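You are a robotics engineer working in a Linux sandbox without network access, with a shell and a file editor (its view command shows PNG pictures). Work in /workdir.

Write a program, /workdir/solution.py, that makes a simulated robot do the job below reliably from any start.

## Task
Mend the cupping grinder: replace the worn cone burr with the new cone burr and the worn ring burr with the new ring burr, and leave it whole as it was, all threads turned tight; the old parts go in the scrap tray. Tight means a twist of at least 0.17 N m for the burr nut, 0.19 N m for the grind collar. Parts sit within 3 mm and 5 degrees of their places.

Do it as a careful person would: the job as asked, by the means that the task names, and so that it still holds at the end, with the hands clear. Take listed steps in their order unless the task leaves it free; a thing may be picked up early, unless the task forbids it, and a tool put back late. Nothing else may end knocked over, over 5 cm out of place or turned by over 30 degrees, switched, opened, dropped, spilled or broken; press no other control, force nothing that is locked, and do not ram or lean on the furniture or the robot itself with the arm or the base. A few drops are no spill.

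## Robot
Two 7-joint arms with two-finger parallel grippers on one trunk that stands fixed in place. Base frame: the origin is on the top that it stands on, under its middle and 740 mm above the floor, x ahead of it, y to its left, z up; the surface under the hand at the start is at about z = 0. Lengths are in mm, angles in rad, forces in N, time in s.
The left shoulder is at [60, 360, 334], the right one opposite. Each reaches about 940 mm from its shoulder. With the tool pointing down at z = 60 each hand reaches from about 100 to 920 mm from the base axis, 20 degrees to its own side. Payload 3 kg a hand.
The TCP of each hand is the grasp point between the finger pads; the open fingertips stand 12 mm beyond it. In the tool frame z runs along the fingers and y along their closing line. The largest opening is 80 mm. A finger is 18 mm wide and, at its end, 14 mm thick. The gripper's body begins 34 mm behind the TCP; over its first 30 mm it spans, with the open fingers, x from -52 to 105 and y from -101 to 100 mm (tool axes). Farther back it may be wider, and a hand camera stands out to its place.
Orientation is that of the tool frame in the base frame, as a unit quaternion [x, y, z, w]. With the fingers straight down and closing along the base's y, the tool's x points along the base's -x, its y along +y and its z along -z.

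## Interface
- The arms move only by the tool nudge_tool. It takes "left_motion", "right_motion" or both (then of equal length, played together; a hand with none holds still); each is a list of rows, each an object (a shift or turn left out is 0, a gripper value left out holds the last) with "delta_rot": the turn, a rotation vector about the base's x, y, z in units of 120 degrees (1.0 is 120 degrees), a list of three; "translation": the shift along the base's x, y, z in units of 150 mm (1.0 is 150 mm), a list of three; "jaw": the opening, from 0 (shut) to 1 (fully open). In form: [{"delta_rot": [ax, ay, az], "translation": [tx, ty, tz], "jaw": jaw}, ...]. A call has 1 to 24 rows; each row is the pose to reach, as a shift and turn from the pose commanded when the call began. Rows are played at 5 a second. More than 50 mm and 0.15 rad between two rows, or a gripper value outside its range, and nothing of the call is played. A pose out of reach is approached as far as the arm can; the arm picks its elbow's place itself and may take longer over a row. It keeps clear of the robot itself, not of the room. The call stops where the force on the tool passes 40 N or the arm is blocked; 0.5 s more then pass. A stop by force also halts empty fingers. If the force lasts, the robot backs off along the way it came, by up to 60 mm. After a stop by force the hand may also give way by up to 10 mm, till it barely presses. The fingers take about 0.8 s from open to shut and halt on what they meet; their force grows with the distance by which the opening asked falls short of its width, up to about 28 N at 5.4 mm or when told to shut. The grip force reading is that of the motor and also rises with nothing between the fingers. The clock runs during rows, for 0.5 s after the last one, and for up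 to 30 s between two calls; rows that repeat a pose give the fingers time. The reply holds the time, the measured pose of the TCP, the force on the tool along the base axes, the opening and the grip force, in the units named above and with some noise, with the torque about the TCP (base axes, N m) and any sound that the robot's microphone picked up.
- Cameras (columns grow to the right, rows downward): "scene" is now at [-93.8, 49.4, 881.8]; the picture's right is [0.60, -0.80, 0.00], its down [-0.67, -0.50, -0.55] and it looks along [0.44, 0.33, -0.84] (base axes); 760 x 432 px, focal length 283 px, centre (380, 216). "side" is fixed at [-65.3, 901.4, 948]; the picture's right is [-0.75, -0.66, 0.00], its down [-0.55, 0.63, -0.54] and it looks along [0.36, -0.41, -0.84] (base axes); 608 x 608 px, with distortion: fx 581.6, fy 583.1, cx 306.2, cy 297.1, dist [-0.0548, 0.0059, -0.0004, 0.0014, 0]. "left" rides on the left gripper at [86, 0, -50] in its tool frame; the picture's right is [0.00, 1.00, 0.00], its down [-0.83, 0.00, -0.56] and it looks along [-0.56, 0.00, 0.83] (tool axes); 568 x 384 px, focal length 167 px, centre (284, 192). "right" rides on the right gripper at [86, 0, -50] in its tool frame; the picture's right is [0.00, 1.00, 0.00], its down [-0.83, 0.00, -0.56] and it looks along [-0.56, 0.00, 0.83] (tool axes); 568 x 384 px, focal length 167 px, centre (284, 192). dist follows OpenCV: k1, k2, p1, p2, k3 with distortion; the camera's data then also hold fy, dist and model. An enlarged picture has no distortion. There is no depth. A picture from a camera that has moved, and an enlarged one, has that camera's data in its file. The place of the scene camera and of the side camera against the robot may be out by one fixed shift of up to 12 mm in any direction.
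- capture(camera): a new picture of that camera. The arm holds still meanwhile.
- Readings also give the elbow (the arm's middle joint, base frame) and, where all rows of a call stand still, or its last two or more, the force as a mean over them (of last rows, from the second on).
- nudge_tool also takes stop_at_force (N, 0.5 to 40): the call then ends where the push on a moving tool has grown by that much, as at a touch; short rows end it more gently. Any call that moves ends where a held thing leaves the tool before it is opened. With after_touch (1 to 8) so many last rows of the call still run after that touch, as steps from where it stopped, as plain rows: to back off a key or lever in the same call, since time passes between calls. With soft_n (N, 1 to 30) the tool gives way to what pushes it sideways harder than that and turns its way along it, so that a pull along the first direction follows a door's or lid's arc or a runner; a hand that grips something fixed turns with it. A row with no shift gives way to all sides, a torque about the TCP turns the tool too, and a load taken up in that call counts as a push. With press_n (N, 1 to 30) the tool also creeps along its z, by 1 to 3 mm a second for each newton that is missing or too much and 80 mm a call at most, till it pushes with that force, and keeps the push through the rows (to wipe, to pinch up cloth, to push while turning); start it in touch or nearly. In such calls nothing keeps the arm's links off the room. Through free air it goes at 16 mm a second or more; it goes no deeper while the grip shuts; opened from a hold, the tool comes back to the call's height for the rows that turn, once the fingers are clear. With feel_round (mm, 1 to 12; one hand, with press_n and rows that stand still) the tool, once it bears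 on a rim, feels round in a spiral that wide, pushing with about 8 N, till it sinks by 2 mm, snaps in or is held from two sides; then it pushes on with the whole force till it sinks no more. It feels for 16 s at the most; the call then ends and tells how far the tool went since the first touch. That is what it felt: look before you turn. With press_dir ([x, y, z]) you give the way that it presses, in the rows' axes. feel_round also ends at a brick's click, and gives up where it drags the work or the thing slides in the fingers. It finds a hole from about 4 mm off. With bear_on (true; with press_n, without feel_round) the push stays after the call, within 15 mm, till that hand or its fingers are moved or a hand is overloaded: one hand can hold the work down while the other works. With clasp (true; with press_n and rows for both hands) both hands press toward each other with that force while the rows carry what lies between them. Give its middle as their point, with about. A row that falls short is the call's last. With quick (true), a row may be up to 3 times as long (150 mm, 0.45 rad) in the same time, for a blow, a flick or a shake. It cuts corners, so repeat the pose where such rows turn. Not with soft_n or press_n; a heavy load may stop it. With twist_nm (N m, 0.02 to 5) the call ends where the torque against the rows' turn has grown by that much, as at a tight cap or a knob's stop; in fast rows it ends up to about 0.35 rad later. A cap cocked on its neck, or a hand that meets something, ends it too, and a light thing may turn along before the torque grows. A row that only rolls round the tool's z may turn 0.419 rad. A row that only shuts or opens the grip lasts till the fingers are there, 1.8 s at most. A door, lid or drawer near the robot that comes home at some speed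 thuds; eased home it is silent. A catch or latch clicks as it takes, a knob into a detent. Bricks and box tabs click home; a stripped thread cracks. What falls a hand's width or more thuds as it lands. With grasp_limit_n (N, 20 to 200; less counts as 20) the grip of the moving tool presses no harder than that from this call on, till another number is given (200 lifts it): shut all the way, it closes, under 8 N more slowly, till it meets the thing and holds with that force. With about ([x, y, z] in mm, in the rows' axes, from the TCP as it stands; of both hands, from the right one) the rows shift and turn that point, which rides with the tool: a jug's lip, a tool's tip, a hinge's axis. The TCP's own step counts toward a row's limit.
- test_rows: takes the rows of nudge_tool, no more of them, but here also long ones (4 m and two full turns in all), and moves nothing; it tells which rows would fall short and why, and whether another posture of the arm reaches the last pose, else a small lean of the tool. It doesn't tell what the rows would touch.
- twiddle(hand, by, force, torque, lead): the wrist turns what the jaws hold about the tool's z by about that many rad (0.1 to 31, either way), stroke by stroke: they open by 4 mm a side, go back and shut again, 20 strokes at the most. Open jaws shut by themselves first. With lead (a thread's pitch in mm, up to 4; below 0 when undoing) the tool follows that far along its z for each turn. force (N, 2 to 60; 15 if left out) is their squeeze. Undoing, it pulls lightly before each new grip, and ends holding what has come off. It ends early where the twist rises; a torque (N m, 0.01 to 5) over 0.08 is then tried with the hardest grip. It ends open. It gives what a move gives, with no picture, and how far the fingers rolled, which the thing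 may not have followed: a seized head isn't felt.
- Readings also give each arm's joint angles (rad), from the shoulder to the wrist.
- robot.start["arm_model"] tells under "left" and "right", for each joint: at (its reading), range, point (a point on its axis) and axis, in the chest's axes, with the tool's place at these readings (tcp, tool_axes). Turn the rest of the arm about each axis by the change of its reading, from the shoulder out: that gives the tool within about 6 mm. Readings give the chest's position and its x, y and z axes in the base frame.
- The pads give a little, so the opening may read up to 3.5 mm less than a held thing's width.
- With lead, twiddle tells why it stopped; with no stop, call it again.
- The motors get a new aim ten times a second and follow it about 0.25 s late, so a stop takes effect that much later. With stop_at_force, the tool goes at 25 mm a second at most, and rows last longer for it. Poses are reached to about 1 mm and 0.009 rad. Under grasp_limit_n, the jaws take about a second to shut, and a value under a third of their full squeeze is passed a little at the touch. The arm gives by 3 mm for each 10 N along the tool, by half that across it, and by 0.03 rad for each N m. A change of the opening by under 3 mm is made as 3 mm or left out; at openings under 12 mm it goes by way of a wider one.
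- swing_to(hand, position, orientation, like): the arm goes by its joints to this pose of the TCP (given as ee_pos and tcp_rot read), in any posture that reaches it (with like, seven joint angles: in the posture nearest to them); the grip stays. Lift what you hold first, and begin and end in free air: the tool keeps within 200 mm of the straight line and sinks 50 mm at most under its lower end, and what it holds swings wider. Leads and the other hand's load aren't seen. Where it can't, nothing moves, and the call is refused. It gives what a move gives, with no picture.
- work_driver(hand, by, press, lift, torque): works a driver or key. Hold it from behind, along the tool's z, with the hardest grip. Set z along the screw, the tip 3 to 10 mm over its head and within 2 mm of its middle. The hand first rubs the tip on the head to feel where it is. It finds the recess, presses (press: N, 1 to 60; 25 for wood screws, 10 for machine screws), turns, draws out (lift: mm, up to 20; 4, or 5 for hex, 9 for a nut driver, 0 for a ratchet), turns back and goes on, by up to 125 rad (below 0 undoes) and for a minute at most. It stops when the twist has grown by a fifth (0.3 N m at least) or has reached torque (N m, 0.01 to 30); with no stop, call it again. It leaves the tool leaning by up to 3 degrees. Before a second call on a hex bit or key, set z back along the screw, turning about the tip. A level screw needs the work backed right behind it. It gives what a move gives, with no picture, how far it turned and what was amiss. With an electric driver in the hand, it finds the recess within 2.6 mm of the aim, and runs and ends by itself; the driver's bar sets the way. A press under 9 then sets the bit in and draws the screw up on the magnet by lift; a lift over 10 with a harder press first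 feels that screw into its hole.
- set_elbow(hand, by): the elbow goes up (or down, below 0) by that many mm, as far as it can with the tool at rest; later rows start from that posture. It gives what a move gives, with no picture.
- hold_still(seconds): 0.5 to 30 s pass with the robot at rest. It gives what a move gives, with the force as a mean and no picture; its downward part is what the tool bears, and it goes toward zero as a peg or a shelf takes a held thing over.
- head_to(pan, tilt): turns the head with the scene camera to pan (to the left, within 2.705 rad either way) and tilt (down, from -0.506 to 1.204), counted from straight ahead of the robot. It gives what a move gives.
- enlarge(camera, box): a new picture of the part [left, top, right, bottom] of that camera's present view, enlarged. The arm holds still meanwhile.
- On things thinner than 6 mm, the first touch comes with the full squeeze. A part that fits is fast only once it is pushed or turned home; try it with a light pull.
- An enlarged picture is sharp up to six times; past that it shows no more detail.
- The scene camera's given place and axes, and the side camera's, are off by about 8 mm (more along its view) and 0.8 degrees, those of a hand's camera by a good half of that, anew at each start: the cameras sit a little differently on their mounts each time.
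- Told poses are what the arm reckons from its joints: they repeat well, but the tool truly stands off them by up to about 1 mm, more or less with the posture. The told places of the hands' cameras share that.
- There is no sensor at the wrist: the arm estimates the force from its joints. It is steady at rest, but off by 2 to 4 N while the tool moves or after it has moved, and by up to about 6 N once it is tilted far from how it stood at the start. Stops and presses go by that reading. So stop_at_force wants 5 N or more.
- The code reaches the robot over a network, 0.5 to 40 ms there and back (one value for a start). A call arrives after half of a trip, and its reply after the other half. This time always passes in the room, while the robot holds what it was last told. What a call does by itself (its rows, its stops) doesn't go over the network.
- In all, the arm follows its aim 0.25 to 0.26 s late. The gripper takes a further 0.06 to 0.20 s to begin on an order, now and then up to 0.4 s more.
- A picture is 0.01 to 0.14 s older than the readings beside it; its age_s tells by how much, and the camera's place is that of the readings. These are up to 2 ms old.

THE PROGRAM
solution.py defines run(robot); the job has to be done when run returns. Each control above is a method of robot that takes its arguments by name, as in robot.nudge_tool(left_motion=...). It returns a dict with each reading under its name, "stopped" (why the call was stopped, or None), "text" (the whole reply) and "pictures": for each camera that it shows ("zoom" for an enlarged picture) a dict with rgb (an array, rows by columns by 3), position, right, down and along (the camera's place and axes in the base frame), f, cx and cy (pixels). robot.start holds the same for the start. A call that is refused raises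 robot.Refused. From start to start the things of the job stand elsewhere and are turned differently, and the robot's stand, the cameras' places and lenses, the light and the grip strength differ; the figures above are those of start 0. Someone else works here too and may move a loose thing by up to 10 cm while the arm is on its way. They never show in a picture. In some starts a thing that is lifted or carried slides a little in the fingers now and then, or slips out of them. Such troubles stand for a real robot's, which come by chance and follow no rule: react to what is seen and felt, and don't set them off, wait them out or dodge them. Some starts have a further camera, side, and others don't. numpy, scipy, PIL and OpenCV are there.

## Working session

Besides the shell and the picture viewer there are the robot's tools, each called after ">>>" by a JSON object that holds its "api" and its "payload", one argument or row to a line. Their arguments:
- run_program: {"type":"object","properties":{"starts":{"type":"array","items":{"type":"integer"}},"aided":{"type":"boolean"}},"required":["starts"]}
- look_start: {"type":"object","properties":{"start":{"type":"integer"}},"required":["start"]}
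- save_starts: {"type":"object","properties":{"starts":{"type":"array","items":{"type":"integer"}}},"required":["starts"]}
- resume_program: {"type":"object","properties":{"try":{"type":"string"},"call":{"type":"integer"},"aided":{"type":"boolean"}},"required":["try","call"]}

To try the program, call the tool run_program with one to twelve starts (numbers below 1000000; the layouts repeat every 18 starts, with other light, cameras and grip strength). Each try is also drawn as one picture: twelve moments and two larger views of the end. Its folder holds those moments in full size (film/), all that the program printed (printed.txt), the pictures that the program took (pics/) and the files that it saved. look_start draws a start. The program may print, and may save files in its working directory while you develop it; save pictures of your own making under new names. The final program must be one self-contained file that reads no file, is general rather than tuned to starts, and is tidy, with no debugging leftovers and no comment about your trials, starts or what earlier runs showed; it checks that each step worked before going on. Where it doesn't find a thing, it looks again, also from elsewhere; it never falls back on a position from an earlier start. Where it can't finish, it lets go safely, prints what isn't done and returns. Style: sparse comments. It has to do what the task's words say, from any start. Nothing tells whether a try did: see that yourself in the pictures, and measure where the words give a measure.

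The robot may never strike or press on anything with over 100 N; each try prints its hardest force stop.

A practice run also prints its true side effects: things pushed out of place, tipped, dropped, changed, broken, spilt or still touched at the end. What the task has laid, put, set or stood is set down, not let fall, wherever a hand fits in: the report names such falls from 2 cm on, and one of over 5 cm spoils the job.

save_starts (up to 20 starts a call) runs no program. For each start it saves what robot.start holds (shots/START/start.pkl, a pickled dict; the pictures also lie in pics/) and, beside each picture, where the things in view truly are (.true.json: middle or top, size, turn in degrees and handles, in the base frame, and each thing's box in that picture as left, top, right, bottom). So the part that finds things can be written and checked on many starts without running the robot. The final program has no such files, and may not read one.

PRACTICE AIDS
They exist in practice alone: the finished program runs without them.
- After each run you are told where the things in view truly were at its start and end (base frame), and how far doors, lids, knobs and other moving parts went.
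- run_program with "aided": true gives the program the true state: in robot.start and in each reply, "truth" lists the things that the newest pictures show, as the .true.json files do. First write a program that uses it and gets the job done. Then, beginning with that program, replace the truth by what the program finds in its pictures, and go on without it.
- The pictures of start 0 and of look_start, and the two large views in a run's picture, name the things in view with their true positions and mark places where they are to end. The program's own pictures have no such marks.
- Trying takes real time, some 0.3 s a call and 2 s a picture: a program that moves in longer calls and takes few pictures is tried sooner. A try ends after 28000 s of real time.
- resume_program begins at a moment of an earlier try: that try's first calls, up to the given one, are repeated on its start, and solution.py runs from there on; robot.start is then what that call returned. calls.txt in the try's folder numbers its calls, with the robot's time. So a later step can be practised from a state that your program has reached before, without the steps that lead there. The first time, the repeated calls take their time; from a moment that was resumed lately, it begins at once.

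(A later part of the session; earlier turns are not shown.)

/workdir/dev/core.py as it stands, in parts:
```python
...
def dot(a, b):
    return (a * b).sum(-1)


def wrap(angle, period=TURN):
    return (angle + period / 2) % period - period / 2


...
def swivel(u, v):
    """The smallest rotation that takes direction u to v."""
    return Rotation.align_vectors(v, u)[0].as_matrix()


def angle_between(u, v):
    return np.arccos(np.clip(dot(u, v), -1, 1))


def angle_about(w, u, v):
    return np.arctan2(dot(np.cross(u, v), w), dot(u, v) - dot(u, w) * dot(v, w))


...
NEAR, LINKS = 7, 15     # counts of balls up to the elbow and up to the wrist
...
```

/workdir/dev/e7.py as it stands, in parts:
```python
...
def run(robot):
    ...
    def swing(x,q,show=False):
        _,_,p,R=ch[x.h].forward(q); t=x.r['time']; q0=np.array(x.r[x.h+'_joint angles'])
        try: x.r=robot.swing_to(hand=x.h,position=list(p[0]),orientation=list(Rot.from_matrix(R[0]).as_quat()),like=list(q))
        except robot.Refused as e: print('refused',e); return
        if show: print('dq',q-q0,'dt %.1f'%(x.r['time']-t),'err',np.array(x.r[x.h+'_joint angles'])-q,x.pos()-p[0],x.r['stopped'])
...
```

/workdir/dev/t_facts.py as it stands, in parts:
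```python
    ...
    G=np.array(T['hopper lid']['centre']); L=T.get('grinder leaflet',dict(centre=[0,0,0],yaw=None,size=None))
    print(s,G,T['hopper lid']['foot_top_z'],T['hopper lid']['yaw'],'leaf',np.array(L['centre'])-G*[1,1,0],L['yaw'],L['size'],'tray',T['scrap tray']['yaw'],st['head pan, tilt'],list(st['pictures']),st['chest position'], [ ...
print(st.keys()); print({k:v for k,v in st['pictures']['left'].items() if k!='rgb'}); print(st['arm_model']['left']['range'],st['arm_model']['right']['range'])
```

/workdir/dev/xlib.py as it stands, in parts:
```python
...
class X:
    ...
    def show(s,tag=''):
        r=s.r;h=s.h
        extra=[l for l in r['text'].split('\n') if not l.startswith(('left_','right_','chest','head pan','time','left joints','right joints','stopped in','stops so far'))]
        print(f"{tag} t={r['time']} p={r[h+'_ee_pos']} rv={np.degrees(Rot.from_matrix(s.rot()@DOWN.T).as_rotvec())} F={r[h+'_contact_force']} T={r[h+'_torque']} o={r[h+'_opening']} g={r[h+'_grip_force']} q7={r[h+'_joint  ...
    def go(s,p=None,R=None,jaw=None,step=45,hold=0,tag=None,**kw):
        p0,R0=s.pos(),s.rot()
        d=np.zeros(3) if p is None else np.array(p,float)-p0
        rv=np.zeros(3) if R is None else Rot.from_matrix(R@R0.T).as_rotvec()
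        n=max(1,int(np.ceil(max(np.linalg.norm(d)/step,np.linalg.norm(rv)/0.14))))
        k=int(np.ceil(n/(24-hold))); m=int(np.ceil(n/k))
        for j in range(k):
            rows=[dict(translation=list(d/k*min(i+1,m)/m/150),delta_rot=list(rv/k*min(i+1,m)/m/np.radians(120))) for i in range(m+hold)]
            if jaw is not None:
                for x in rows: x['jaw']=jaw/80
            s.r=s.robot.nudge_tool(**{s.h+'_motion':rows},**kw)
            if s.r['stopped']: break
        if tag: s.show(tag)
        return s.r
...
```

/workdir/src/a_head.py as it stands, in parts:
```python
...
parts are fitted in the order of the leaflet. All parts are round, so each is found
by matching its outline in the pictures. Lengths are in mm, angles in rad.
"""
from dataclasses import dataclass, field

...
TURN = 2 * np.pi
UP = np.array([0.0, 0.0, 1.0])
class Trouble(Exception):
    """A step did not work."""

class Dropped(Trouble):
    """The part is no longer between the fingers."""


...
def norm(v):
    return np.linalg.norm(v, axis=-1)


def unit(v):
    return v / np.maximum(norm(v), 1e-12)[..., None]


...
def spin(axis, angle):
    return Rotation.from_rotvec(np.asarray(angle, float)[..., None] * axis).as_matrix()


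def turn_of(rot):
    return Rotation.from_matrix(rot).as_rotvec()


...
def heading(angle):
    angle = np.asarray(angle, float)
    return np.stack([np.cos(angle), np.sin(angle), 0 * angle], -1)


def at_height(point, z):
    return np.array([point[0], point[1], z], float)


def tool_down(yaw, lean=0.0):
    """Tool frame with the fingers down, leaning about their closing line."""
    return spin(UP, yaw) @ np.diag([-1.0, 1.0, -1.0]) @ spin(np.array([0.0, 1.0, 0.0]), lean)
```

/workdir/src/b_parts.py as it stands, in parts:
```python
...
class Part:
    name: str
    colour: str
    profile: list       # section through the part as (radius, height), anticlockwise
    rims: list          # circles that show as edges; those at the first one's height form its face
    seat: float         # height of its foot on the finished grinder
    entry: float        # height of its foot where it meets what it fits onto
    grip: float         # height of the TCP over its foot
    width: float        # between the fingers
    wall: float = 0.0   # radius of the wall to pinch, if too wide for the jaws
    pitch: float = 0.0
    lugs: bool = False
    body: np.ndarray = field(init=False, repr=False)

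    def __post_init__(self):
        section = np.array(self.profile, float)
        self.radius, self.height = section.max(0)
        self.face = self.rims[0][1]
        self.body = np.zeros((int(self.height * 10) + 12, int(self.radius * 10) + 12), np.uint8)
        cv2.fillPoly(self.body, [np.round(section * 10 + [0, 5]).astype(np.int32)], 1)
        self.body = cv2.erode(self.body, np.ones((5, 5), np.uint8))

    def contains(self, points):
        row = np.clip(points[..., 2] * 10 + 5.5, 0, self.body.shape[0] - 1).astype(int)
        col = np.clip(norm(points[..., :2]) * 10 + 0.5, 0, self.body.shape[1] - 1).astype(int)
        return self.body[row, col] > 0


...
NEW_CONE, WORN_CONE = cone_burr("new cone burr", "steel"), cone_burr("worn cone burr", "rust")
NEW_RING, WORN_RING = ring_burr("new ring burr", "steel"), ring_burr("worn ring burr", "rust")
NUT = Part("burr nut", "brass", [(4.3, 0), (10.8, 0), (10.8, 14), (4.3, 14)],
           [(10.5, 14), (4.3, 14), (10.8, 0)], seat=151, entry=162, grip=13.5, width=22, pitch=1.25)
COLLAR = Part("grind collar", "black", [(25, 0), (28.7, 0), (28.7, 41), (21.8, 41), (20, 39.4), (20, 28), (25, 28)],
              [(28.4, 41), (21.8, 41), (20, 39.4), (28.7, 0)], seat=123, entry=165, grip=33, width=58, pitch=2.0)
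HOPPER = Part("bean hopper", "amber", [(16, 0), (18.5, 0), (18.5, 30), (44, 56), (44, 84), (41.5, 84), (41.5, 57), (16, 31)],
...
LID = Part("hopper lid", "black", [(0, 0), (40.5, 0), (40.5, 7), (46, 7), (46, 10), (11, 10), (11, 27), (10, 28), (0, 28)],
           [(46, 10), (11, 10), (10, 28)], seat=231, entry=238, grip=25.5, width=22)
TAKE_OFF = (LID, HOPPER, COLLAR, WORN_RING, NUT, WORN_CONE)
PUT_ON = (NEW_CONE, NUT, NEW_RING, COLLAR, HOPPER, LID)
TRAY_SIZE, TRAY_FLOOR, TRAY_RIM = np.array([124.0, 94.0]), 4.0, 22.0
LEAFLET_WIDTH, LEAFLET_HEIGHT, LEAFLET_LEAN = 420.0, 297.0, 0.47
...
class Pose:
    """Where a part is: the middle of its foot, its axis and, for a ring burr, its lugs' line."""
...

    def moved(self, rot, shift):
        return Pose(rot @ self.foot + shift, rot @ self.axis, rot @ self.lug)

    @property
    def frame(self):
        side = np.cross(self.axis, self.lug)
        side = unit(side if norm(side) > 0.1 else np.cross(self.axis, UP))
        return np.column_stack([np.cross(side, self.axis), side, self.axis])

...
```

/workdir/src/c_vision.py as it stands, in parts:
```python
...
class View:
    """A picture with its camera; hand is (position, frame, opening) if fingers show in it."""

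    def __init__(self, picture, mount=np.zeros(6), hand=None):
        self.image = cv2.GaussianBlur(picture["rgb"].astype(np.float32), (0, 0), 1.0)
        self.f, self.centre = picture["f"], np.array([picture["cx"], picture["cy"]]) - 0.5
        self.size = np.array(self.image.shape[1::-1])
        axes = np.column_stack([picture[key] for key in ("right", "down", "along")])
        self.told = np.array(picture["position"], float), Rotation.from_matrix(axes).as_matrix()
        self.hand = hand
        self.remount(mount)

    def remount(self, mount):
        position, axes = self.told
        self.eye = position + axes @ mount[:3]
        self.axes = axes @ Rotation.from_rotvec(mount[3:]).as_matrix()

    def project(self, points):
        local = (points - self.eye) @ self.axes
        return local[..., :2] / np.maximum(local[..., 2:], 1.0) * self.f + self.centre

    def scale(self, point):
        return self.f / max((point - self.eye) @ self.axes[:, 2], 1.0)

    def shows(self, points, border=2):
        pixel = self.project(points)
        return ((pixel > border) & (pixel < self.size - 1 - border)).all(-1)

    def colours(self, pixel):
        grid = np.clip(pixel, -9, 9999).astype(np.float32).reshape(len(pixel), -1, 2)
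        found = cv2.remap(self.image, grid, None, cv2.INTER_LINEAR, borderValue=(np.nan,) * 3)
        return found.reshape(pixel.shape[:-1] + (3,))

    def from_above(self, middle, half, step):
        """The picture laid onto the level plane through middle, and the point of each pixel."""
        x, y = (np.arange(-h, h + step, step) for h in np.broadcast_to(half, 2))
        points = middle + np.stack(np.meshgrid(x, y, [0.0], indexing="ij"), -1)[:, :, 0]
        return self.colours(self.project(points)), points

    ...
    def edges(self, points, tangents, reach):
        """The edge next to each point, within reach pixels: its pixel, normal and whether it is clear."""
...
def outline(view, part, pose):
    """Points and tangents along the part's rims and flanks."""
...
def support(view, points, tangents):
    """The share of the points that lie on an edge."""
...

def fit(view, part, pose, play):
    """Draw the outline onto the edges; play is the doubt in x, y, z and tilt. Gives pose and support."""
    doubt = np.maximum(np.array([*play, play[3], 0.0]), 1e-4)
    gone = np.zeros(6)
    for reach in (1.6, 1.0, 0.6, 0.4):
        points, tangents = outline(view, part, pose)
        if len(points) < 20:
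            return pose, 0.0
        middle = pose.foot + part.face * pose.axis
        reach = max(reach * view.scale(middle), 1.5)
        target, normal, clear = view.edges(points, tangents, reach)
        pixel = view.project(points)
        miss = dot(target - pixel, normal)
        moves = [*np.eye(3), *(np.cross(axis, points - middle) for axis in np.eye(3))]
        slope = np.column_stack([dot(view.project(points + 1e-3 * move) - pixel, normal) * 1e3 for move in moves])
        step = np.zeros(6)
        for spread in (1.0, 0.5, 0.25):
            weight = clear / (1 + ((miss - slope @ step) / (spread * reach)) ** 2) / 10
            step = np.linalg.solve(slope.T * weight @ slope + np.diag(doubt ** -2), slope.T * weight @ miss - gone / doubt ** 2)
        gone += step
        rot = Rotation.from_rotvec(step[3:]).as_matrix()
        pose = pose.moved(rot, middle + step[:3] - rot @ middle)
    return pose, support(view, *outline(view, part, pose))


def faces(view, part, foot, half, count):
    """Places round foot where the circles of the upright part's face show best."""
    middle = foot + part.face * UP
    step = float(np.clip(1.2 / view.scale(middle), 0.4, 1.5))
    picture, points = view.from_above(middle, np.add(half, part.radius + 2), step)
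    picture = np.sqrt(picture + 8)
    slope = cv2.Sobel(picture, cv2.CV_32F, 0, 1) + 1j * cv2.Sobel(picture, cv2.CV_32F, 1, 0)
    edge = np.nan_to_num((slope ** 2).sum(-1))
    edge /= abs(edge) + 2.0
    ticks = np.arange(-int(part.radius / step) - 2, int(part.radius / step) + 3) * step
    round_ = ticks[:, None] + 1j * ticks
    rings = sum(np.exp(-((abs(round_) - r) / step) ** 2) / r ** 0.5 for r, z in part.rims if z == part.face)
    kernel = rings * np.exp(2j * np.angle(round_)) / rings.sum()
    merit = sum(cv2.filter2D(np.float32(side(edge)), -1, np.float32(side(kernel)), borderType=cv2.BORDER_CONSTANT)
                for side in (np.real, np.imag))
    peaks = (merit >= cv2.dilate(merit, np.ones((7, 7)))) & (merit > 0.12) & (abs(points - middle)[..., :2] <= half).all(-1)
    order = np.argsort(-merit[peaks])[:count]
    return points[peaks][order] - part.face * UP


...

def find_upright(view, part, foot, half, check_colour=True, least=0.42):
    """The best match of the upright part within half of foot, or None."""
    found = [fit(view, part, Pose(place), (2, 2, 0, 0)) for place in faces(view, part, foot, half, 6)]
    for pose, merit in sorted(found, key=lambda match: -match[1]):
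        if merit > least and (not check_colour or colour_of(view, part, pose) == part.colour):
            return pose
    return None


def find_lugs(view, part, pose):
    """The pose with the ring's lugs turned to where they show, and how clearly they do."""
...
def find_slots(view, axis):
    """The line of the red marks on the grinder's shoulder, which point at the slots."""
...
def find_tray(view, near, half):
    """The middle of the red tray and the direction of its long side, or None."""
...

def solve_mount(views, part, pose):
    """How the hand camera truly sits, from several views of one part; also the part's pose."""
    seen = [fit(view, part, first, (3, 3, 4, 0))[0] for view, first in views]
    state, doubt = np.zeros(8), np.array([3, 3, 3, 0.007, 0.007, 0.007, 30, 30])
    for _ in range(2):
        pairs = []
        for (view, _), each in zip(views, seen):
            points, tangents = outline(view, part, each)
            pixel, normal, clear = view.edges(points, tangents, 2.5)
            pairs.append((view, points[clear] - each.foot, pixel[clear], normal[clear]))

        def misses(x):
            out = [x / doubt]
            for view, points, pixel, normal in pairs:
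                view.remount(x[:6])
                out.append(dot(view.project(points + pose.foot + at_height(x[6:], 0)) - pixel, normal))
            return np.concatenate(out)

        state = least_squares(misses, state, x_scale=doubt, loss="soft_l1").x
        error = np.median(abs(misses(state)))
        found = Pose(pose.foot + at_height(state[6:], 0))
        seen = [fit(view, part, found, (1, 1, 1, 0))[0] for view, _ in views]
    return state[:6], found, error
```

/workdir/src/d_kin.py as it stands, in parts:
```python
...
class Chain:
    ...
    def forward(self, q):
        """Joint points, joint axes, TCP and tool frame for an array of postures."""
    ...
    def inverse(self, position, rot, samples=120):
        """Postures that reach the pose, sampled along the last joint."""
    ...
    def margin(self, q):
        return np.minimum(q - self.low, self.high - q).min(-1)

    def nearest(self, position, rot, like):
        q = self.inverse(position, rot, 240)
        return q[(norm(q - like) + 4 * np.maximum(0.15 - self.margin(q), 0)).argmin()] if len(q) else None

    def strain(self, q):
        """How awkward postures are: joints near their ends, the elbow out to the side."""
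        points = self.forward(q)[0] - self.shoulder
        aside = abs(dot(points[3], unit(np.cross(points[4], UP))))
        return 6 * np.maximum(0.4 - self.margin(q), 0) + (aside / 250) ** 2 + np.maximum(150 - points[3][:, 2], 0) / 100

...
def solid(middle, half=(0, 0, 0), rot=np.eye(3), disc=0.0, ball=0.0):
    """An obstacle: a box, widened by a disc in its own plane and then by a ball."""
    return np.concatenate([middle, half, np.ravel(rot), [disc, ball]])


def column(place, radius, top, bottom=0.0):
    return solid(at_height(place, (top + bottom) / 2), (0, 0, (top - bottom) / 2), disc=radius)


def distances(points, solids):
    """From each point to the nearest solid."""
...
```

```bash
cd /workdir; cat > src/e_arm.py <<'E'
# ---------------------------------------------------------------- arms

class Arm:
    def __init__(self, room, name):
        self.room, self.name = room, name
        self.chain = Chain(room.readings["arm_model"][name], np.array(room.readings["chest position"]))
        self.side = np.sign(self.chain.shoulder[1])
        self.base = at_height(self.chain.shoulder, 0)
        self.stand = [column(self.base, 68, 270), solid(self.base + [19, 0, 8], (113, 95, 8)),
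                      solid(self.base + [-60, 0, 70], (95, 70, 70))]
        wide = View(room.readings["pictures"][name])
        self.lens = wide.moved(self.rot.T, -self.rot.T @ self.position)
        self.mount = None
        self.part = self.held = None    # what the hand holds, and its pose in the tool frame

    def read(self, key):
        return np.array(self.room.readings[f"{self.name}_{key}"], float)

    position = property(lambda self: self.read("ee_pos"))
    rot = property(lambda self: Rotation.from_quat(self.read("tcp_rot")).as_matrix())
    joints = property(lambda self: self.read("joint angles"))
    opening = property(lambda self: float(self.read("opening")))
    twist = property(lambda self: self.read("torque")[2])
    camera = property(lambda self: self.lens.moved(self.rot, self.position))
    carried = property(lambda self: self.held.moved(self.rot, self.position))

    def look(self, point, radius):
        picture = self.room.enlarge(self.name, self.camera, point, radius)
        return View(picture, self.mount, (self.position, self.rot, self.opening))

    # ---- short moves

    def play(self, steps, opening=None, **options):
        """Play (shift, turn) steps; tells whether the call was stopped."""
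        rows = [{"translation": list(shift / 150), "delta_rot": list(turn * 3 / TURN)} for shift, turn in steps]
        if opening is not None:
            rows = [{**row, "jaw": min(opening / 80, 1.0)} for row in rows]
        return bool(self.room.call("nudge_tool", **{f"{self.name}_motion": rows}, **options)["stopped"])

    def move(self, shift, turn=np.zeros(3), step=30, settle=0, **options):
        count = int(np.clip(np.ceil(max(norm(shift) / step, norm(turn) / 0.12)), 1, 24 - settle))
        shares = np.minimum(np.arange(1, count + settle + 1) / count, 1)
        return self.play([(share * shift, share * turn) for share in shares], **options)

    def roll(self, angle, pitch=0.0, step=0.41, about=None, **options):
        """Turn about the upright through about, rising as a thread of that pitch does."""
        arm = np.zeros(3) if about is None else self.position - about
        angles = np.linspace(0, angle, int(np.clip(np.ceil(abs(angle) / step), 1, 24)) + 1)[1:]
        return self.play([(spin(UP, a) @ arm - arm + UP * pitch * a / TURN, a * UP) for a in angles], **options)

    def roll_left(self, way):
        """How far the wrist can still roll; way is 1 for anticlockwise, -1 for clockwise."""
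        q = self.joints
        rising = way * self.chain.forward(q)[1][6, 0, 2] > 0
        return (self.chain.high[6] - q[6] if rising else q[6] - self.chain.low[6]) - 0.3

    def grip(self, opening):
        self.play([(np.zeros(3), np.zeros(3))] * 2, opening)

    def reach(self, position, rot=None, within=0.6):
        """Go straight to the pose and correct what is missing."""
        rot = self.rot if rot is None else rot
        for _ in range(4):
            shift, turn = position - self.position, turn_of(rot @ self.rot.T)
            if norm(shift) < within and norm(turn) < within / 50:
                return
            if self.move(shift, turn):
                raise Trouble(f"the {self.name} hand met something")
        if norm(position - self.position) > within + 3:
            raise Trouble(f"the {self.name} hand fell short")

    def sink(self, z, step=2.0, force=6):
        """Go down to z or till something is touched; tells whether it was."""
        return self.move((z - self.position[2]) * UP, step=step, stop_at_force=force)

    # ---- long moves

    def load(self, opening):
        """Balls that cover the fingers and what they hold, in the tool frame."""
        balls = [(0, side * (opening / 2 + out), z, radius)
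                 for side in (1, -1) for out, z, radius in ((6, 0, 10), (14, -20, 14))]
        if self.part:
            middle = self.held.foot + self.held.axis * self.part.height / 2
            balls.append((*middle, np.hypot(self.part.radius, self.part.height / 2)))
        return np.array(balls, float)

    def clearance(self, q, solids, extra):
        """The gap round each ball of the arm, for each posture."""
        centres, radii = self.chain.balls(q, extra)
        gap = distances(centres, solids)
        gap[:, NEAR:] = np.minimum(gap[:, NEAR:], distances(centres[:, NEAR:], self.stand))
        own = norm(centres[:, LINKS:, None] - centres[:, None, :NEAR]) - radii[:NEAR]
        gap[:, LINKS:] = np.minimum(gap[:, LINKS:], own.min(-1))
        return gap - radii

    def postures(self, options, solids, opening, rise):
        """For (position, frame, cost) options: (cost, posture higher by rise, option), best first."""
        ranked, fingers = [], self.load(opening)[:4]
        for option in options:
            position, rot, cost = option
            q = self.chain.inverse(position, rot)
            cost = cost + self.chain.strain(q) + 0.15 * norm(q - self.joints)
            q, cost = q[np.argsort(cost)[:40]], np.sort(cost)[:40]
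            gap = self.clearance(q, solids, fingers)
            cost = cost + (np.maximum(1 - gap / 30, 0) ** 2).sum(1) + np.where(gap.min(1) > 1, 0, np.inf)
            for index in np.argsort(cost)[:3]:
                above = self.chain.nearest(position + rise * UP, rot, q[index]) if cost[index] < np.inf else None
                if above is not None and norm(above - q[index]) < 0.8:
                    ranked.append((cost[index] + self.chain.strain(above[None])[0] / 2, above, option))
                    break
        return sorted(ranked, key=lambda entry: entry[0])

    def waypoints(self, ends):
        """Postures above the two ends of a move and between them."""
        _, _, places, rots = self.chain.forward(ends)
        nodes = [self.chain.nearest(at_height(place, z), rot, q) for q, place, rot in zip(ends, places, rots)
                 for z in (place[2] + 50, place[2] + 120, 330, 430) if z > place[2]]
        for share in (0, 0.5, 1):
            q = ends[0] + share * (ends[1] - ends[0])
            out = unit(at_height(places[0] + share * (places[1] - places[0]) - self.base, 0))
            x = self.chain.forward(q)[3][0][:, 0]
            nodes += [self.chain.nearest(self.base + far * out + z * UP, tool_down(np.arctan2(-x[1], -x[0])), q)
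                      for far, z in ((340, 400), (450, 400), (400, 520))]
        return [q for q in nodes if q is not None]

    def route(self, goal, solids):
        """Postures that lead to goal without a knock, or None."""
        ends, extra = np.array([self.joints, goal]), self.load(self.opening)
        need = np.minimum(self.clearance(ends, solids, extra).min(0) - 2, 20)
        scatter = np.random.default_rng(0).normal(0, 0.35, (30, 7)) + np.repeat([*ends, ends.mean(0)], 10, 0)
        nodes = np.array([*ends, *self.waypoints(ends), *scatter[self.chain.margin(scatter) > 0.05]])
        lengths = norm(nodes[:, None] - nodes) + 0.6 + np.maximum(self.chain.forward(nodes)[3][:, 2, 2] + 1, 0) * 20
        passed = set()
        for _ in range(200):
            total, before = dijkstra(lengths, indices=0, return_predecessors=True)
            if np.isinf(total[1]):
                return None
            path = [1]
            while path[0]:
                path.insert(0, before[path[0]])
            for a, b in set(zip(path, path[1:])) - passed:
                q = np.linspace(nodes[a], nodes[b], int(abs(nodes[a] - nodes[b]).max() / 0.03) + 5)
                if (self.clearance(q, solids, extra) < need).any():
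                    lengths[a, b] = lengths[b, a] = 0
                    break
                passed.add((a, b))
            else:
                return nodes[path[1:]]
        return None

    def swing(self, goal):
        """Go by the joints, in pieces that keep the tool near a straight line."""
        start = self.joints
        _, _, places, rots = self.chain.forward(np.linspace(start, goal, 20))
        if (norm(places - np.linspace(places[0], places[-1], 20)).max() > 130
                or places[:, 2].min() < places[[0, -1], 2].min() - 30):
            self.swing((start + goal) / 2)
            self.swing(goal)
        elif self.room.call("swing_to", hand=self.name, position=list(places[-1]), like=list(goal),
                            orientation=list(Rotation.from_matrix(rots[-1]).as_quat()))["stopped"]:
            raise Trouble(f"the {self.name} arm met something")

    def travel(self, options, rise=0.0, opening=None, at_grinder=False, apart=None):
        """Go to a point above the best of the options and give that option."""
        opening = self.opening if opening is None else opening
        ranked = self.postures(options, self.room.obstacles(self, at_grinder, apart), opening, rise)
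        for _, q, option in ranked[:4]:
            path = self.route(q, self.room.obstacles(self))
            if path is not None:
                for each in path:
                    self.swing(each)
                return option
        raise OutOfReach(f"the {self.name} arm has no way there")

    def park(self):
        bearing = 1.25 * self.side
        place = self.base + 400 * heading(bearing) + 480 * UP
        if norm(place - self.position) > 20:
            self.travel([(place, tool_down(bearing + turn), 0) for turn in (-1, 0, 1)])
E
python3 - <<'E'
import re
p='/workdir/src/a_head.py'; s=open(p).read()
s=s.replace('''class Dropped(Trouble):
    """The part is no longer between the fingers."""
''','''class OutOfReach(Trouble):
    """The arm cannot get there."""


class Dropped(Trouble):
    """The part is no longer between the fingers."""
''').replace("from dataclasses import","import copy\nfrom dataclasses import")
open(p,'w').write(s)
E
```

```text
(no output)
```

```bash
cd /workdir; python3 - <<'E'
p='/workdir/src/c_vision.py'; s=open(p).read()
s=s.replace('''    def __init__(self, picture, mount=np.zeros(6), hand=None):''','''    def __init__(self, picture, mount=None, hand=None):''')
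s=s.replace('''        self.remount(mount)

''','''        self.remount(np.zeros(6) if mount is None else mount)

''',1)
s=s.replace('''    def project(self, points):''','''    def moved(self, rot, shift):
        view = copy.copy(self)
        view.eye, view.axes = rot @ self.eye + shift, rot @ self.axes
        view.told = rot @ self.told[0] + shift, rot @ self.told[1]
        return view

    def project(self, points):''',1)
a=s.index('def fit(view'); b=s.index('def faces(')
s=s[:a]+'''def fit(view, part, pose, doubt, frame=np.eye(3)):
    """Draw the outline onto the edges, within the doubt in shift and turn along frame. Gives pose and support."""
    doubt, gone = np.maximum(doubt, 1e-4), np.zeros(6)
    for reach in (1.6, 1.0, 0.6, 0.4):
        points, tangents = outline(view, part, pose)
        if len(points) < 20:
            return pose, 0.0
        middle = pose.foot + part.face * pose.axis
        reach = max(reach * view.scale(middle), 1.5)
        target, normal, clear = view.edges(points, tangents, reach)
        pixel = view.project(points)
        miss = dot(target - pixel, normal)
        moves = [*frame.T, *(np.cross(axis, points - middle) for axis in frame.T)]
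        slope = np.column_stack([dot(view.project(points + 1e-3 * move) - pixel, normal) * 1e3 for move in moves])
        step = np.zeros(6)
        for spread in (1.0, 0.5, 0.25):
            weight = clear / (1 + ((miss - slope @ step) / (spread * reach)) ** 2) / 10
            step = np.linalg.solve(slope.T * weight @ slope + np.diag(doubt ** -2), slope.T * weight @ miss - gone / doubt ** 2)
        gone += step
        rot = Rotation.from_rotvec(frame @ step[3:]).as_matrix()
        pose = pose.moved(rot, middle + frame @ step[:3] - rot @ middle)
    return pose, support(view, *outline(view, part, pose))


'''+s[b:]
s=s.replace("fit(view, part, Pose(place), (2, 2, 0, 0))","fit(view, part, Pose(place), (2, 2, 0 if calibrated else 3, 0, 0, 0))").replace("check_colour=True, least=0.42","check_colour=True, calibrated=True, least=0.42")
s=s.replace("(3, 3, 4, 0))","(3, 3, 4, 0, 0, 0))").replace("(1, 1, 1, 0))","(1, 1, 1, 0, 0, 0))")
s=s.replace('''def solve_mount(''','''def find_leaflet(view, axis):
    """The middle of the leaflet's foot edge and the way it leans back, or None."""
    share = np.linspace(0.03, 0.97, 24)
    rim = np.concatenate([np.column_stack(pair) for side in (0, 1)
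                          for pair in ((share, 0 * share + side), (0 * share + side, share))])
    inward = (rim == 0) * 1.0 - (rim == 1)
    rim = (rim - [0.5, 0]) * [LEAFLET_WIDTH, LEAFLET_HEIGHT]
    best = np.array([axis[0] + 125, axis[1], 0.0])
    for span, gap in (((90, 180, 0.42), 16), ((18, 30, 0.08), 7), ((6, 8, 0.025), 3)):
        ticks = np.linspace(-1, 1, 15)
        tried = best + span * np.stack(np.meshgrid(ticks, ticks, ticks), -1).reshape(-1, 3)
        sheet = np.stack([heading(tried[:, 2] + np.pi / 2),
                          heading(tried[:, 2]) * np.sin(LEAFLET_LEAN) + UP * np.cos(LEAFLET_LEAN)], 1)
        inside, outside = (view.colours(view.project((rim + way * inward) @ sheet + (tried * [1, 1, 0])[:, None])).sum(-1)
                           for way in (gap, -gap))
        merit = np.clip(np.nan_to_num(np.log((inside + 30) / (outside + 30))), -0.1, 0.25).mean(1)
        best = tried[merit.argmax()]
    return (at_height(best, 0), heading(best[2])) if merit.max() > 0.08 else None


def is_bare(view, spot, radius):
    """Whether the view shows nothing but table round spot."""
    picture, points = view.from_above(spot, radius, 2.0)
    level = np.log(cv2.GaussianBlur(picture, (0, 0), 1.0) + 10)
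    rough = norm(np.hypot(*np.gradient(level, axis=(0, 1))))[norm(points - spot) < radius]
    return bool((rough < 0.09).all())


def find_held(view, part, pose):
    """The pose of the part between the fingers, which it may have slid in, and the support."""
    position, rot, _ = view.hand
    return fit(view, part, pose, (2, 0.5, 2, 0.01, 0.05, 0), rot)


def solve_mount(''',1)
open(p,'w').write(s)
E
cat > src/f_room.py <<'E'
# ---------------------------------------------------------------- the room

TABLE = solid((0, 0, -50), (2000, 2000, 50))
MAST = [solid((15, 0, 50), (85, 60, 50)), solid((-50, 0, 435), (0, 0, 440), spin(heading(np.pi / 2), -0.115), disc=35),
        solid((-90, 0, 890), ball=120)]


class Room:
    """The robot with its latest readings, and what is known of the things round it."""

    def __init__(self, robot):
        self.robot, self.readings = robot, dict(robot.start)
        self.arms = [Arm(self, name) for name in ("left", "right")]
        self.active = None
        self.axis = self.leaflet = self.tray = self.slots = None
        self.poses = {}     # of the parts that stand somewhere
        self.views = []     # of the table

    def call(self, control, **arguments):
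        try:
            reply = getattr(self.robot, control)(**arguments)
        except self.robot.Refused as refusal:
            raise Trouble(f"{control} was refused: {refusal}") from refusal
        self.readings.update(reply)
        return reply

    def enlarge(self, name, camera, point, radius):
        half = np.clip(radius * camera.scale(point) / camera.size[1], 1 / 12, 0.5) * camera.size
        middle = np.clip(camera.project(point) + 0.5, half, camera.size - half)
        box = np.clip([middle - half, middle + half], 0, camera.size)
        return self.call("enlarge", camera=name, box=box.ravel().tolist())["pictures"]["zoom"]

    def use(self, arm):
        """Let arm work, with the other one out of its way."""
        if self.active not in (None, arm):
            self.active.park()
        self.active = arm

    def on_grinder(self, pose):
        return pose.foot[2] > 100 and norm((pose.foot - self.axis)[:2]) < 30

    def things(self, at_grinder=False, apart=None):
        """Solids for all that stands on the table, but for what the hand is to work at."""
        if self.axis is None:
            return [solid((600, 0, 150), (450, 1000, 150))]
        solids = [column(self.axis, 49, 123), column(self.axis, 88, 9), solid(self.axis + [-55, 0, 75], (22, 16, 35))]
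        if not at_grinder:
            solids.append(column(self.axis, 25, 163))
        for part, pose in self.poses.items():
            if part is not apart and not (at_grinder and self.on_grinder(pose)):
                solids.append(solid(pose.foot + pose.axis * part.height / 2, (0, 0, part.height / 2), pose.frame, part.radius))
        if self.tray:
            middle, along = self.tray
            frame = Pose(middle, UP, along).frame
            for wall in np.array([(1, 0), (-1, 0), (0, 1), (0, -1)]):
                solids.append(solid(middle + frame @ [*(wall * (TRAY_SIZE / 2 - 2)), TRAY_RIM / 2],
                                    [*np.where(wall, 2, TRAY_SIZE / 2), TRAY_RIM / 2], frame))
        front, back = self.leaflet or (self.axis + [85, 0, 0], heading(0.0))
        frame = Pose(front, UP, back).frame @ spin(heading(np.pi / 2), LEAFLET_LEAN)
        solids.append(solid(front + frame @ [90, 0, LEAFLET_HEIGHT / 2],
                            (90, LEAFLET_WIDTH / (2 if self.leaflet else 1), LEAFLET_HEIGHT / 2), frame))
        return solids + [solid((front[0] + 400, 0, 1000), (200, 2000, 1000))]

    def obstacles(self, arm, at_grinder=False, apart=None):
        other = next(each for each in self.arms if each is not arm)
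        centres, radii = other.chain.balls(other.joints, other.load(other.opening))
        links = [solid(centre, ball=radius + 15) for centre, radius in zip(centres[0], radii)]
        return [TABLE, *MAST, *other.stand, *links, *self.things(at_grinder, apart)]

    def furniture(self):
        return [*MAST, *self.arms[0].stand, *self.arms[1].stand, *self.things()]

    def cells(self, centre, radius, step):
        """Free points of the table round centre, nearest first."""
        ticks = np.arange(-(radius // step), radius // step + 1) * step
        cells = at_height(centre, 0) + np.stack(np.meshgrid(ticks, ticks, [0.0]), -1).reshape(-1, 3)
        cells = cells[np.argsort(norm(cells - centre))]
        free = distances(cells + 12 * UP, self.furniture()) > 2
        return cells[free & (norm((cells - centre)[:, :2]) < radius) & (cells[:, 0] > -40) & (cells[:, 0] < self.axis[0] + 190)]

    def in_sight(self, camera, cells, solids):
        """Which cells the camera sees from not too far aside, with nothing in between."""
        good = camera.shows(cells, 15) & (angle_between(unit(camera.eye - cells), UP) < 0.8)
        rays = cells[good, None] + np.linspace(0.08, 1, 20)[:, None] * (camera.eye - cells[good])[:, None]
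        good[good] = distances(rays, solids).min(1, initial=np.inf) > 6
        return good

    def oversee(self, cells, rng):
        """Take a hand to where its camera sees the first of the cells and many others."""
        options, solids = [], self.furniture()
        for yaw in np.arange(8) * TURN / 8 + rng.uniform(0, TURN):
            for ahead in (-70, 40, 160):
                position, rot = at_height(cells[0] - ahead * heading(yaw), 360), tool_down(yaw)
                seen = self.in_sight(self.active.lens.moved(rot, position), cells[:150], solids)
                if seen[0]:
                    options.append((position, rot, -4 * seen.mean()))
        for arm in sorted(self.arms, key=lambda each: each is not self.active):
            if arm.postures(options, [TABLE, *MAST, *self.things()], arm.opening, 0):
                self.use(arm)
                arm.travel(options)
                return

    def sweep(self, centre, radius, rng):
        """Views that together show the table round centre, each with the spot it aims at."""
        def seen_now():
            arm = self.active
            centres, radii = arm.chain.balls(arm.joints)
            links = [solid(each, ball=size) for each, size in zip(centres[0, :LINKS], radii)]
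            return self.in_sight(arm.camera, cells, self.furniture() + links)

        cells = self.cells(centre, radius, 30)
        while len(cells):
            seen = seen_now() if self.active.position[2] > 300 else np.zeros(len(cells), bool)
            if not seen[0] and seen.sum() < 12:
                try:
                    self.oversee(cells, rng)
                except OutOfReach:
                    pass
                seen = seen_now()
                hidden = ~seen & (norm(cells - cells[0]) < 50)
                cells, seen = cells[~hidden], seen[~hidden]
            if seen.any():
                near = seen & (norm(cells - cells[seen][0]) < 230)
                spot = cells[near].mean(0)
                view = self.active.look(spot, 170)
                self.views.append(view)
                yield view, spot
                done = seen & view.shows(cells, 35)
                done[np.flatnonzero(seen)[norm(cells[seen] - spot).argmin()]] = True
                cells = cells[~done]

    def free_spot(self, part, arms, shun):
        """A bare place for the part that the arms reach well."""
        spots = self.cells(self.axis, 360, 20)
        solids = self.furniture() + [column(place, 30, 30) for place in shun]
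        if self.tray:
            solids.append(column(self.tray[0], 45, 20))
        gap = np.minimum(*(distances(spots + z * UP, solids) for z in (8, 60))) - part.radius
        cost = (np.maximum(95 - gap, 0) / 30) ** 2 + np.maximum(35 - gap, 0) + norm(spots - self.axis) / 150
        for arm in arms:
            cost += np.maximum(abs(norm(spots - arm.base) - 510) - 170, 0) / 15
        spots = spots[np.argsort(cost + np.maximum(120 - spots[:, 0], 0))]
        return next((spot for spot in spots[:120] if any(is_bare(view, spot, part.radius + 15) for view in self.views)),
                    spots[0])
E
cat > src/g_job.py <<'E'
# ---------------------------------------------------------------- the job

HOVER = 50.0
YAWS = np.arange(16) * TURN / 16


class Job:
    def __init__(self, robot):
        self.room = Room(robot)
        self.worker = None
        self.rng = np.random.default_rng(0)
        self.shunned = []

    # ---- finding things

    def find_grinder(self):
        room = self.room
        for arm in room.arms:
            arm.park()
        first = room.readings["head pan, tilt"]
        for pan, tilt in (first, (0.0, 1.0), (0.7, 1.0), (-0.7, 1.0)):
            wide = View(room.call("head_to", pan=pan, tilt=tilt)["pictures"]["scene"])
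            middle = wide.eye + wide.axes[:, 2] * (LID.seat - wide.eye[2]) / wide.axes[2, 2]
            for aside in (0, 300, -300):
                spot = middle + aside * wide.axes[:, 0] + 60 * unit(at_height(wide.axes[:, 2], 0))
                view = View(room.enlarge("scene", wide, spot, 240))
                pose = find_upright(view, LID, at_height(spot, LID.seat), 300, calibrated=False)
                if pose:
                    return at_height(pose.foot, 0)
        raise Trouble("the grinder was not found")

    def set_axis(self, axis, parts):
        self.room.axis = at_height(axis, 0)
        for part in parts:
            self.room.poses[part] = Pose(at_height(axis, part.seat))

    def choose_worker(self):
        """The nearer arm, unless it is cramped at the grinder."""
        def cost(arm):
            places = [at_height(self.room.axis, z) for z in (150, 230, 310)]
            margins = [arm.chain.margin(q[abs(q[:, 4]) < 1.5]).max(initial=0)
                       for q in (arm.chain.inverse(place, tool_down(0.0)) for place in places)]
            return norm(self.room.axis - arm.base) - 30 * arm.side + 20000 * max(0.1 - min(margins), 0)

        self.worker = min(self.room.arms, key=cost)
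        self.room.use(self.worker)

    def calibrate(self, arm, part):
        """Learn how the hand's camera sits, from views of one part from all sides."""
        pose, views = self.room.poses[part], []
        for rise, yaw in ((50, 0), (50, 2.1), (130, 2.1), (130, -2.1), (50, -2.1), (130, 0)):
            above = pose.foot + (part.grip + rise) * UP
            try:
                arm.travel([(above, tool_down(yaw + turn, lean), abs(turn) + 9 * abs(lean))
                            for turn in (0, 0.4, -0.4) for lean in (0, 0.35, -0.35)])
            except OutOfReach:
                continue
            view = arm.look(pose.foot + part.face * UP, part.radius + (25 if views else 50))
            seen = find_upright(view, part, pose.foot, 20 if views else 45, False, False)
            if seen:
                views.append((view, seen))
                pose = Pose(at_height(seen.foot, pose.foot[2]), lug=pose.lug)
        if len(views) < 3:
            raise Trouble(f"the {part.name} does not show well enough")
        arm.mount, self.room.poses[part], _ = solve_mount(views, part, pose)
        arm.lens.remount(arm.mount)

    def search(self, parts, centre, tray=False):
        """Look over the table, from ever new places, till the parts and the tray are found."""
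        room, missing = self.room, list(parts)
        for part in parts:
            room.poses.pop(part, None)
        for radius in (470, 470, 700):
            for view, spot in room.sweep(centre, radius, self.rng):
                for part in list(missing):
                    pose = find_upright(view, part, spot, 280, calibrated=room.active.mount is not None)
                    if pose:
                        room.poses[part] = Pose(at_height(pose.foot, 0))
                        missing.remove(part)
                if tray:
                    room.tray = find_tray(view, spot, 330)
                    tray = room.tray is None
                if not missing and not tray:
                    return
        raise Trouble("not found: " + ", ".join([part.name for part in missing] + ["scrap tray"] * tray))

    def survey(self):
        room = self.room
        self.set_axis(self.find_grinder(), TAKE_OFF)
        self.choose_worker()
        self.calibrate(self.worker, LID)
        self.set_axis(room.poses[LID].foot, TAKE_OFF)
        room.leaflet = find_leaflet(self.worker.look(room.axis, np.inf), room.axis)
        self.search([NEW_CONE, NEW_RING], room.axis, tray=True)

    # ---- taking

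    def grasps(self, part, pose):
        """Ways to take the upright part, as (position, frame, cost)."""
        leans = (0,) if self.room.on_grinder(pose) or part.wall else (0, 0.35, -0.35, 0.6, -0.6)
        options = []
        for yaw in YAWS:
            for lean in leans:
                rot = tool_down(yaw, lean)
                cost = 4 * (lean != 0) + 4 * abs(lean) + part.lugs * 12 * max(abs(pose.lug @ rot[:, 1]) - 0.55, 0)
                options.append((pose.foot + (part.grip + 4 * abs(lean)) * UP - part.wall * rot[:, 1], rot, cost))
        return options

    def arm_for(self, part):
        """The worker, or the other arm if that takes the part much more easily."""
        room = self.room
        if room.on_grinder(room.poses[part]):
            return self.worker
        options, solids = self.grasps(part, room.poses[part]), [TABLE, *MAST, *room.things(apart=part)]

        def cost(arm):
            ranked = arm.postures(options, solids, part.gape, HOVER)
            return (ranked[0][0] if ranked else np.inf) + 12 * (arm is not self.worker)

        return min(room.arms, key=cost)

    def inspect(self, arm, part, pose, half=20):
        """The part's pose as the hand's camera sees it near pose, or None."""
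        view = arm.look(pose.foot + (part.face - 6) * UP, part.radius + half)
        seen = find_upright(view, part, pose.foot, half, False)
        if seen and part.lugs:
            seen = Pose(seen.foot, lug=self.room.slots) if self.room.on_grinder(seen) else find_lugs(view, part, seen)[0]
        return seen

    def sight(self, part):
        """Bring an open hand over the part and see where it is now. Gives arm, position and frame."""
        room = self.room
        for _ in range(6):
            arm = self.arm_for(part)
            room.use(arm)
            if arm.mount is None:
                self.calibrate(arm, part)
            pose = room.poses[part]
            position, rot, _ = arm.travel(self.grasps(part, pose), HOVER, part.gape, room.on_grinder(pose), part)
            if part is WORN_RING and room.slots is None:
                room.slots = find_slots(arm.look(at_height(room.axis, 125), 55), room.axis)
                if room.slots is None:
                    raise Trouble("the marks of the slots do not show")
            seen = self.inspect(arm, part, pose)
            if seen is None:
                self.search([part], pose.foot)
                continue
            room.poses[part] = seen
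            if norm(seen.foot - pose.foot) < 5 and (not part.lugs or abs(seen.lug @ pose.lug) > 0.97):
                return arm, position + seen.foot - pose.foot, rot
        raise Trouble(f"the {part.name} cannot be seen well")

    def take(self, part):
        """Grip the part, undo it if it is screwed on, and lift it clear. Gives the arm."""
        room = self.room
        for _ in range(4):
            arm, position, rot = self.sight(part)
            pose = room.poses[part]
            screwed = part.pitch and room.on_grinder(pose)
            arm.grip(part.gape)
            if screwed:
                arm.roll(-arm.roll_left(-1))
                rot = tool_down(angle_about(UP, heading(np.pi), arm.rot[:, 0]))
            arm.reach(position + 22 * UP, rot, 1.0)
            if not arm.sink(position[2], 4) or arm.position[2] < position[2] + 2:
                arm.reach(position, rot)
                arm.grip(0)
                if part.fits(arm.opening):
                    break
                arm.grip(part.gape)
            arm.move((position[2] + HOVER - arm.position[2]) * UP)
        else:
            raise Trouble(f"the {part.name} cannot be gripped")
        held = pose.moved(arm.rot.T, -arm.rot.T @ arm.position)
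        held.foot[1] = part.wall
        if screwed:
            self.unscrew(arm, part)
        arm.part, arm.held = part, held
        del room.poses[part]
        clear = part.entry + 25 if room.on_grinder(pose) else pose.foot[2] + HOVER
        arm.move((clear - arm.carried.foot[2]) * UP, step=12)
        self.check_hold(arm)
        return arm

    def unscrew(self, arm, part):
        """Turn the gripped part, stroke by stroke, till it follows a light pull."""
        place = arm.position
        while place[2] < part.entry + part.grip + 5:
            angle = arm.roll_left(1)
            arm.roll(angle, part.pitch)
            place[2] += part.pitch * angle / TURN
            before = arm.position[2]
            arm.move(4 * UP, step=2, settle=2)
            if arm.position[2] > before + 2.8:
                return
            arm.move(-4 * UP)
            self.regrip(arm, part, place, -1)
        raise Trouble(f"the {part.name} does not come off")

    def regrip(self, arm, part, place, way):
        """Let go, wind the wrist that way, and grip again at place."""
        arm.grip(part.gape)
        arm.roll(way * arm.roll_left(way))
        arm.reach(place, tool_down(angle_about(UP, heading(np.pi), arm.rot[:, 0])))
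        arm.grip(0)
        if not part.fits(arm.opening):
            raise Trouble(f"the {part.name} is not between the fingers")

    def check_hold(self, arm):
        """See that the part is still held, and how it sits in the fingers."""
        part, pose = arm.part, arm.carried
        if not part.fits(arm.opening):
            arm.part = None
            raise Dropped(part, pose.foot)
        view = arm.look(pose.foot + part.height / 2 * pose.axis, np.hypot(part.radius, part.height / 2) + 8)
        seen, _ = find_held(view, part, pose)
        arm.held = seen.moved(arm.rot.T, -arm.rot.T @ arm.position)

    # ---- putting

    def aim(self, arm, goal, rot):
        """The tool's pose, near rot, that has the held part upright at goal."""
        rot = swivel(rot @ arm.held.axis, UP) @ rot
        if arm.part.lugs and self.room.on_grinder(goal):
            rot = spin(UP, wrap(angle_about(UP, rot @ arm.held.lug, goal.lug), np.pi)) @ rot
        return goal.foot - rot @ arm.held.foot, rot

    def bring(self, arm, goal, rise):
        """Carry the held part to rise over goal and see how it sits then."""
        options = [(*self.aim(arm, goal, tool_down(yaw)), 0) for yaw in YAWS]
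        arm.travel(options, rise, arm.part.gape, self.room.on_grinder(goal))
        self.check_hold(arm)

    def release(self, arm, rise):
        part, pose = arm.part, arm.carried
        arm.grip(part.gape)
        arm.part, self.room.poses[part] = None, pose
        arm.move(rise * UP, step=15)

    def set_down(self, arm, spot):
        """Stand the held part on spot; tells whether there was room for it."""
        part, goal = arm.part, Pose(spot)
        self.bring(arm, goal, HOVER)
        position, rot = self.aim(arm, goal, arm.rot)
        arm.reach(position + 30 * UP, rot, 1.5)
        if not arm.sink(position[2] + 4, 4) or arm.position[2] < position[2] + 6:
            arm.sink(position[2] - 4)
        if arm.position[2] > position[2] + 4:
            arm.move(30 * UP)
            return False
        self.release(arm, HOVER)
        pose = self.room.poses[part]
        seen = self.inspect(arm, part, Pose(at_height(pose.foot, spot[2]), lug=pose.lug))
        if seen is None:
            raise Dropped(part, spot)
        self.room.poses[part] = seen
        return True

    def lay_aside(self, arm):
        for _ in range(4):
            spot = self.room.free_spot(arm.part, {arm, self.worker}, self.shunned)
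            try:
                if self.set_down(arm, spot):
                    return
            except OutOfReach:
                pass
            self.shunned.append(spot)
        raise Trouble(f"there is no room for the {arm.part.name}")

    def scrap(self, arm):
        middle, along = self.room.tray
        if not self.set_down(arm, middle + (25 if arm.part.lugs else -33) * along + TRAY_FLOOR * UP):
            raise Trouble("the scrap tray is not free")

    def insert(self, arm):
        """Lower the held part onto the grinder till it bears."""
        part = arm.part
        goal = Pose(at_height(self.room.axis, part.seat), lug=self.room.slots)
        self.bring(arm, goal, part.entry + 25 - part.seat)
        if part.pitch:
            arm.roll(arm.roll_left(1))
        for _ in range(3):
            position, rot = self.aim(arm, goal, arm.rot)
            arm.reach(position + (part.entry + 5 - part.seat) * UP, rot, 0.4)
            arm.sink(position[2] - 3)
            if arm.position[2] < position[2] + part.leeway:
                return
            arm.move((position[2] + part.entry + 15 - part.seat - arm.position[2]) * UP)
            self.check_hold(arm)
        raise Trouble(f"the {part.name} does not go on")

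    def screw_on(self, arm):
        part = arm.part
        place = at_height(self.room.axis, arm.position[2])
        ahead = (arm.carried.foot[2] - part.seat) / part.pitch * TURN
        while ahead > -3 * TURN:
            if arm.roll_left(-1) < 0.5:
                self.regrip(arm, part, place, 1)
            fast = ahead - 2.0 / part.pitch * TURN
            before = arm.rot
            if fast > 0.5:
                angle = min(fast, arm.roll_left(-1))
                arm.roll(-angle, part.pitch)
            else:
                angle = min(2.4, arm.roll_left(-1))
                if arm.roll(-angle, part.pitch, 0.1, twist_nm=0.45):
                    angle = -turn_of(arm.rot @ before.T)[2]
                    loaded = arm.twist
                    arm.grip(part.gape)
                    if loaded - arm.twist > 0.25:
                        return
                    arm.grip(0)
            ahead -= angle
            place[2] = max(place[2] - part.pitch * angle / TURN, part.seat + part.grip)
        raise Trouble(f"the {part.name} does not get tight")

    # ---- the steps

    def remove(self, part):
        arm = self.take(part)
        if part.colour == "rust":
            self.scrap(arm)
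        else:
            self.lay_aside(arm)

    def install(self, part):
        for _ in range(3):
            arm = self.take(part)
            if arm is self.worker and angle_between(arm.held.axis, -UP) < 0.15:
                break
            self.lay_aside(arm)
        self.insert(arm)
        if part.pitch:
            self.screw_on(arm)
        self.release(arm, HOVER)
        self.room.poses[part] = Pose(at_height(self.room.axis, part.seat), lug=self.room.slots)
        self.inspect(arm, part, self.room.poses[part])

    def work(self):
        self.survey()
        for part in TAKE_OFF:
            self.remove(part)
        for part in PUT_ON:
            self.install(part)
        self.worker.park()


def run(robot):
    Job(robot).work()
E
python3 - <<'E'
p='/workdir/src/b_parts.py'; s=open(p).read()
s=s.replace('''    lugs: bool = False
''','''    lugs: bool = False
    leeway: float = 2.0  # how far over its seat it may come to bear when lowered
''')
s=s.replace('''        self.face = self.rims[0][1]
''','''        self.face = self.rims[0][1]
        self.gape = max(self.width + 14, 30)
''')
s=s.replace('''    def contains(self, points):''','''    def fits(self, opening):
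        return max(self.width - 4, 1.3) < opening < self.width + 2.5

    def contains(self, points):''')
s=s.replace("pitch=1.25)","pitch=1.25, leeway=10.5)").replace("pitch=2.0)","pitch=2.0, leeway=12)")
open(p,'w').write(s)
E
cat > dev/build.sh <<'E'
#!/bin/bash
# build.sh [extra dev files]: src + extras -> solution.py ; src -> dev/core.py
cd /workdir
python3 - "$@" <<'P'
import sys,glob
t='\n\n\n'.join(open(f).read().strip('\n') for f in sorted(glob.glob('src/*.py')))+'\n'
open('dev/core.py','w').write(t)
open('solution.py','w').write(t+''.join('\n\n'+open('dev/'+f).read() for f in sys.argv[1:]))
P
python3 -m py_compile solution.py
E
chmod +x dev/build.sh; dev/build.sh; wc -l solution.py
```

```text
1249 solution.py
```

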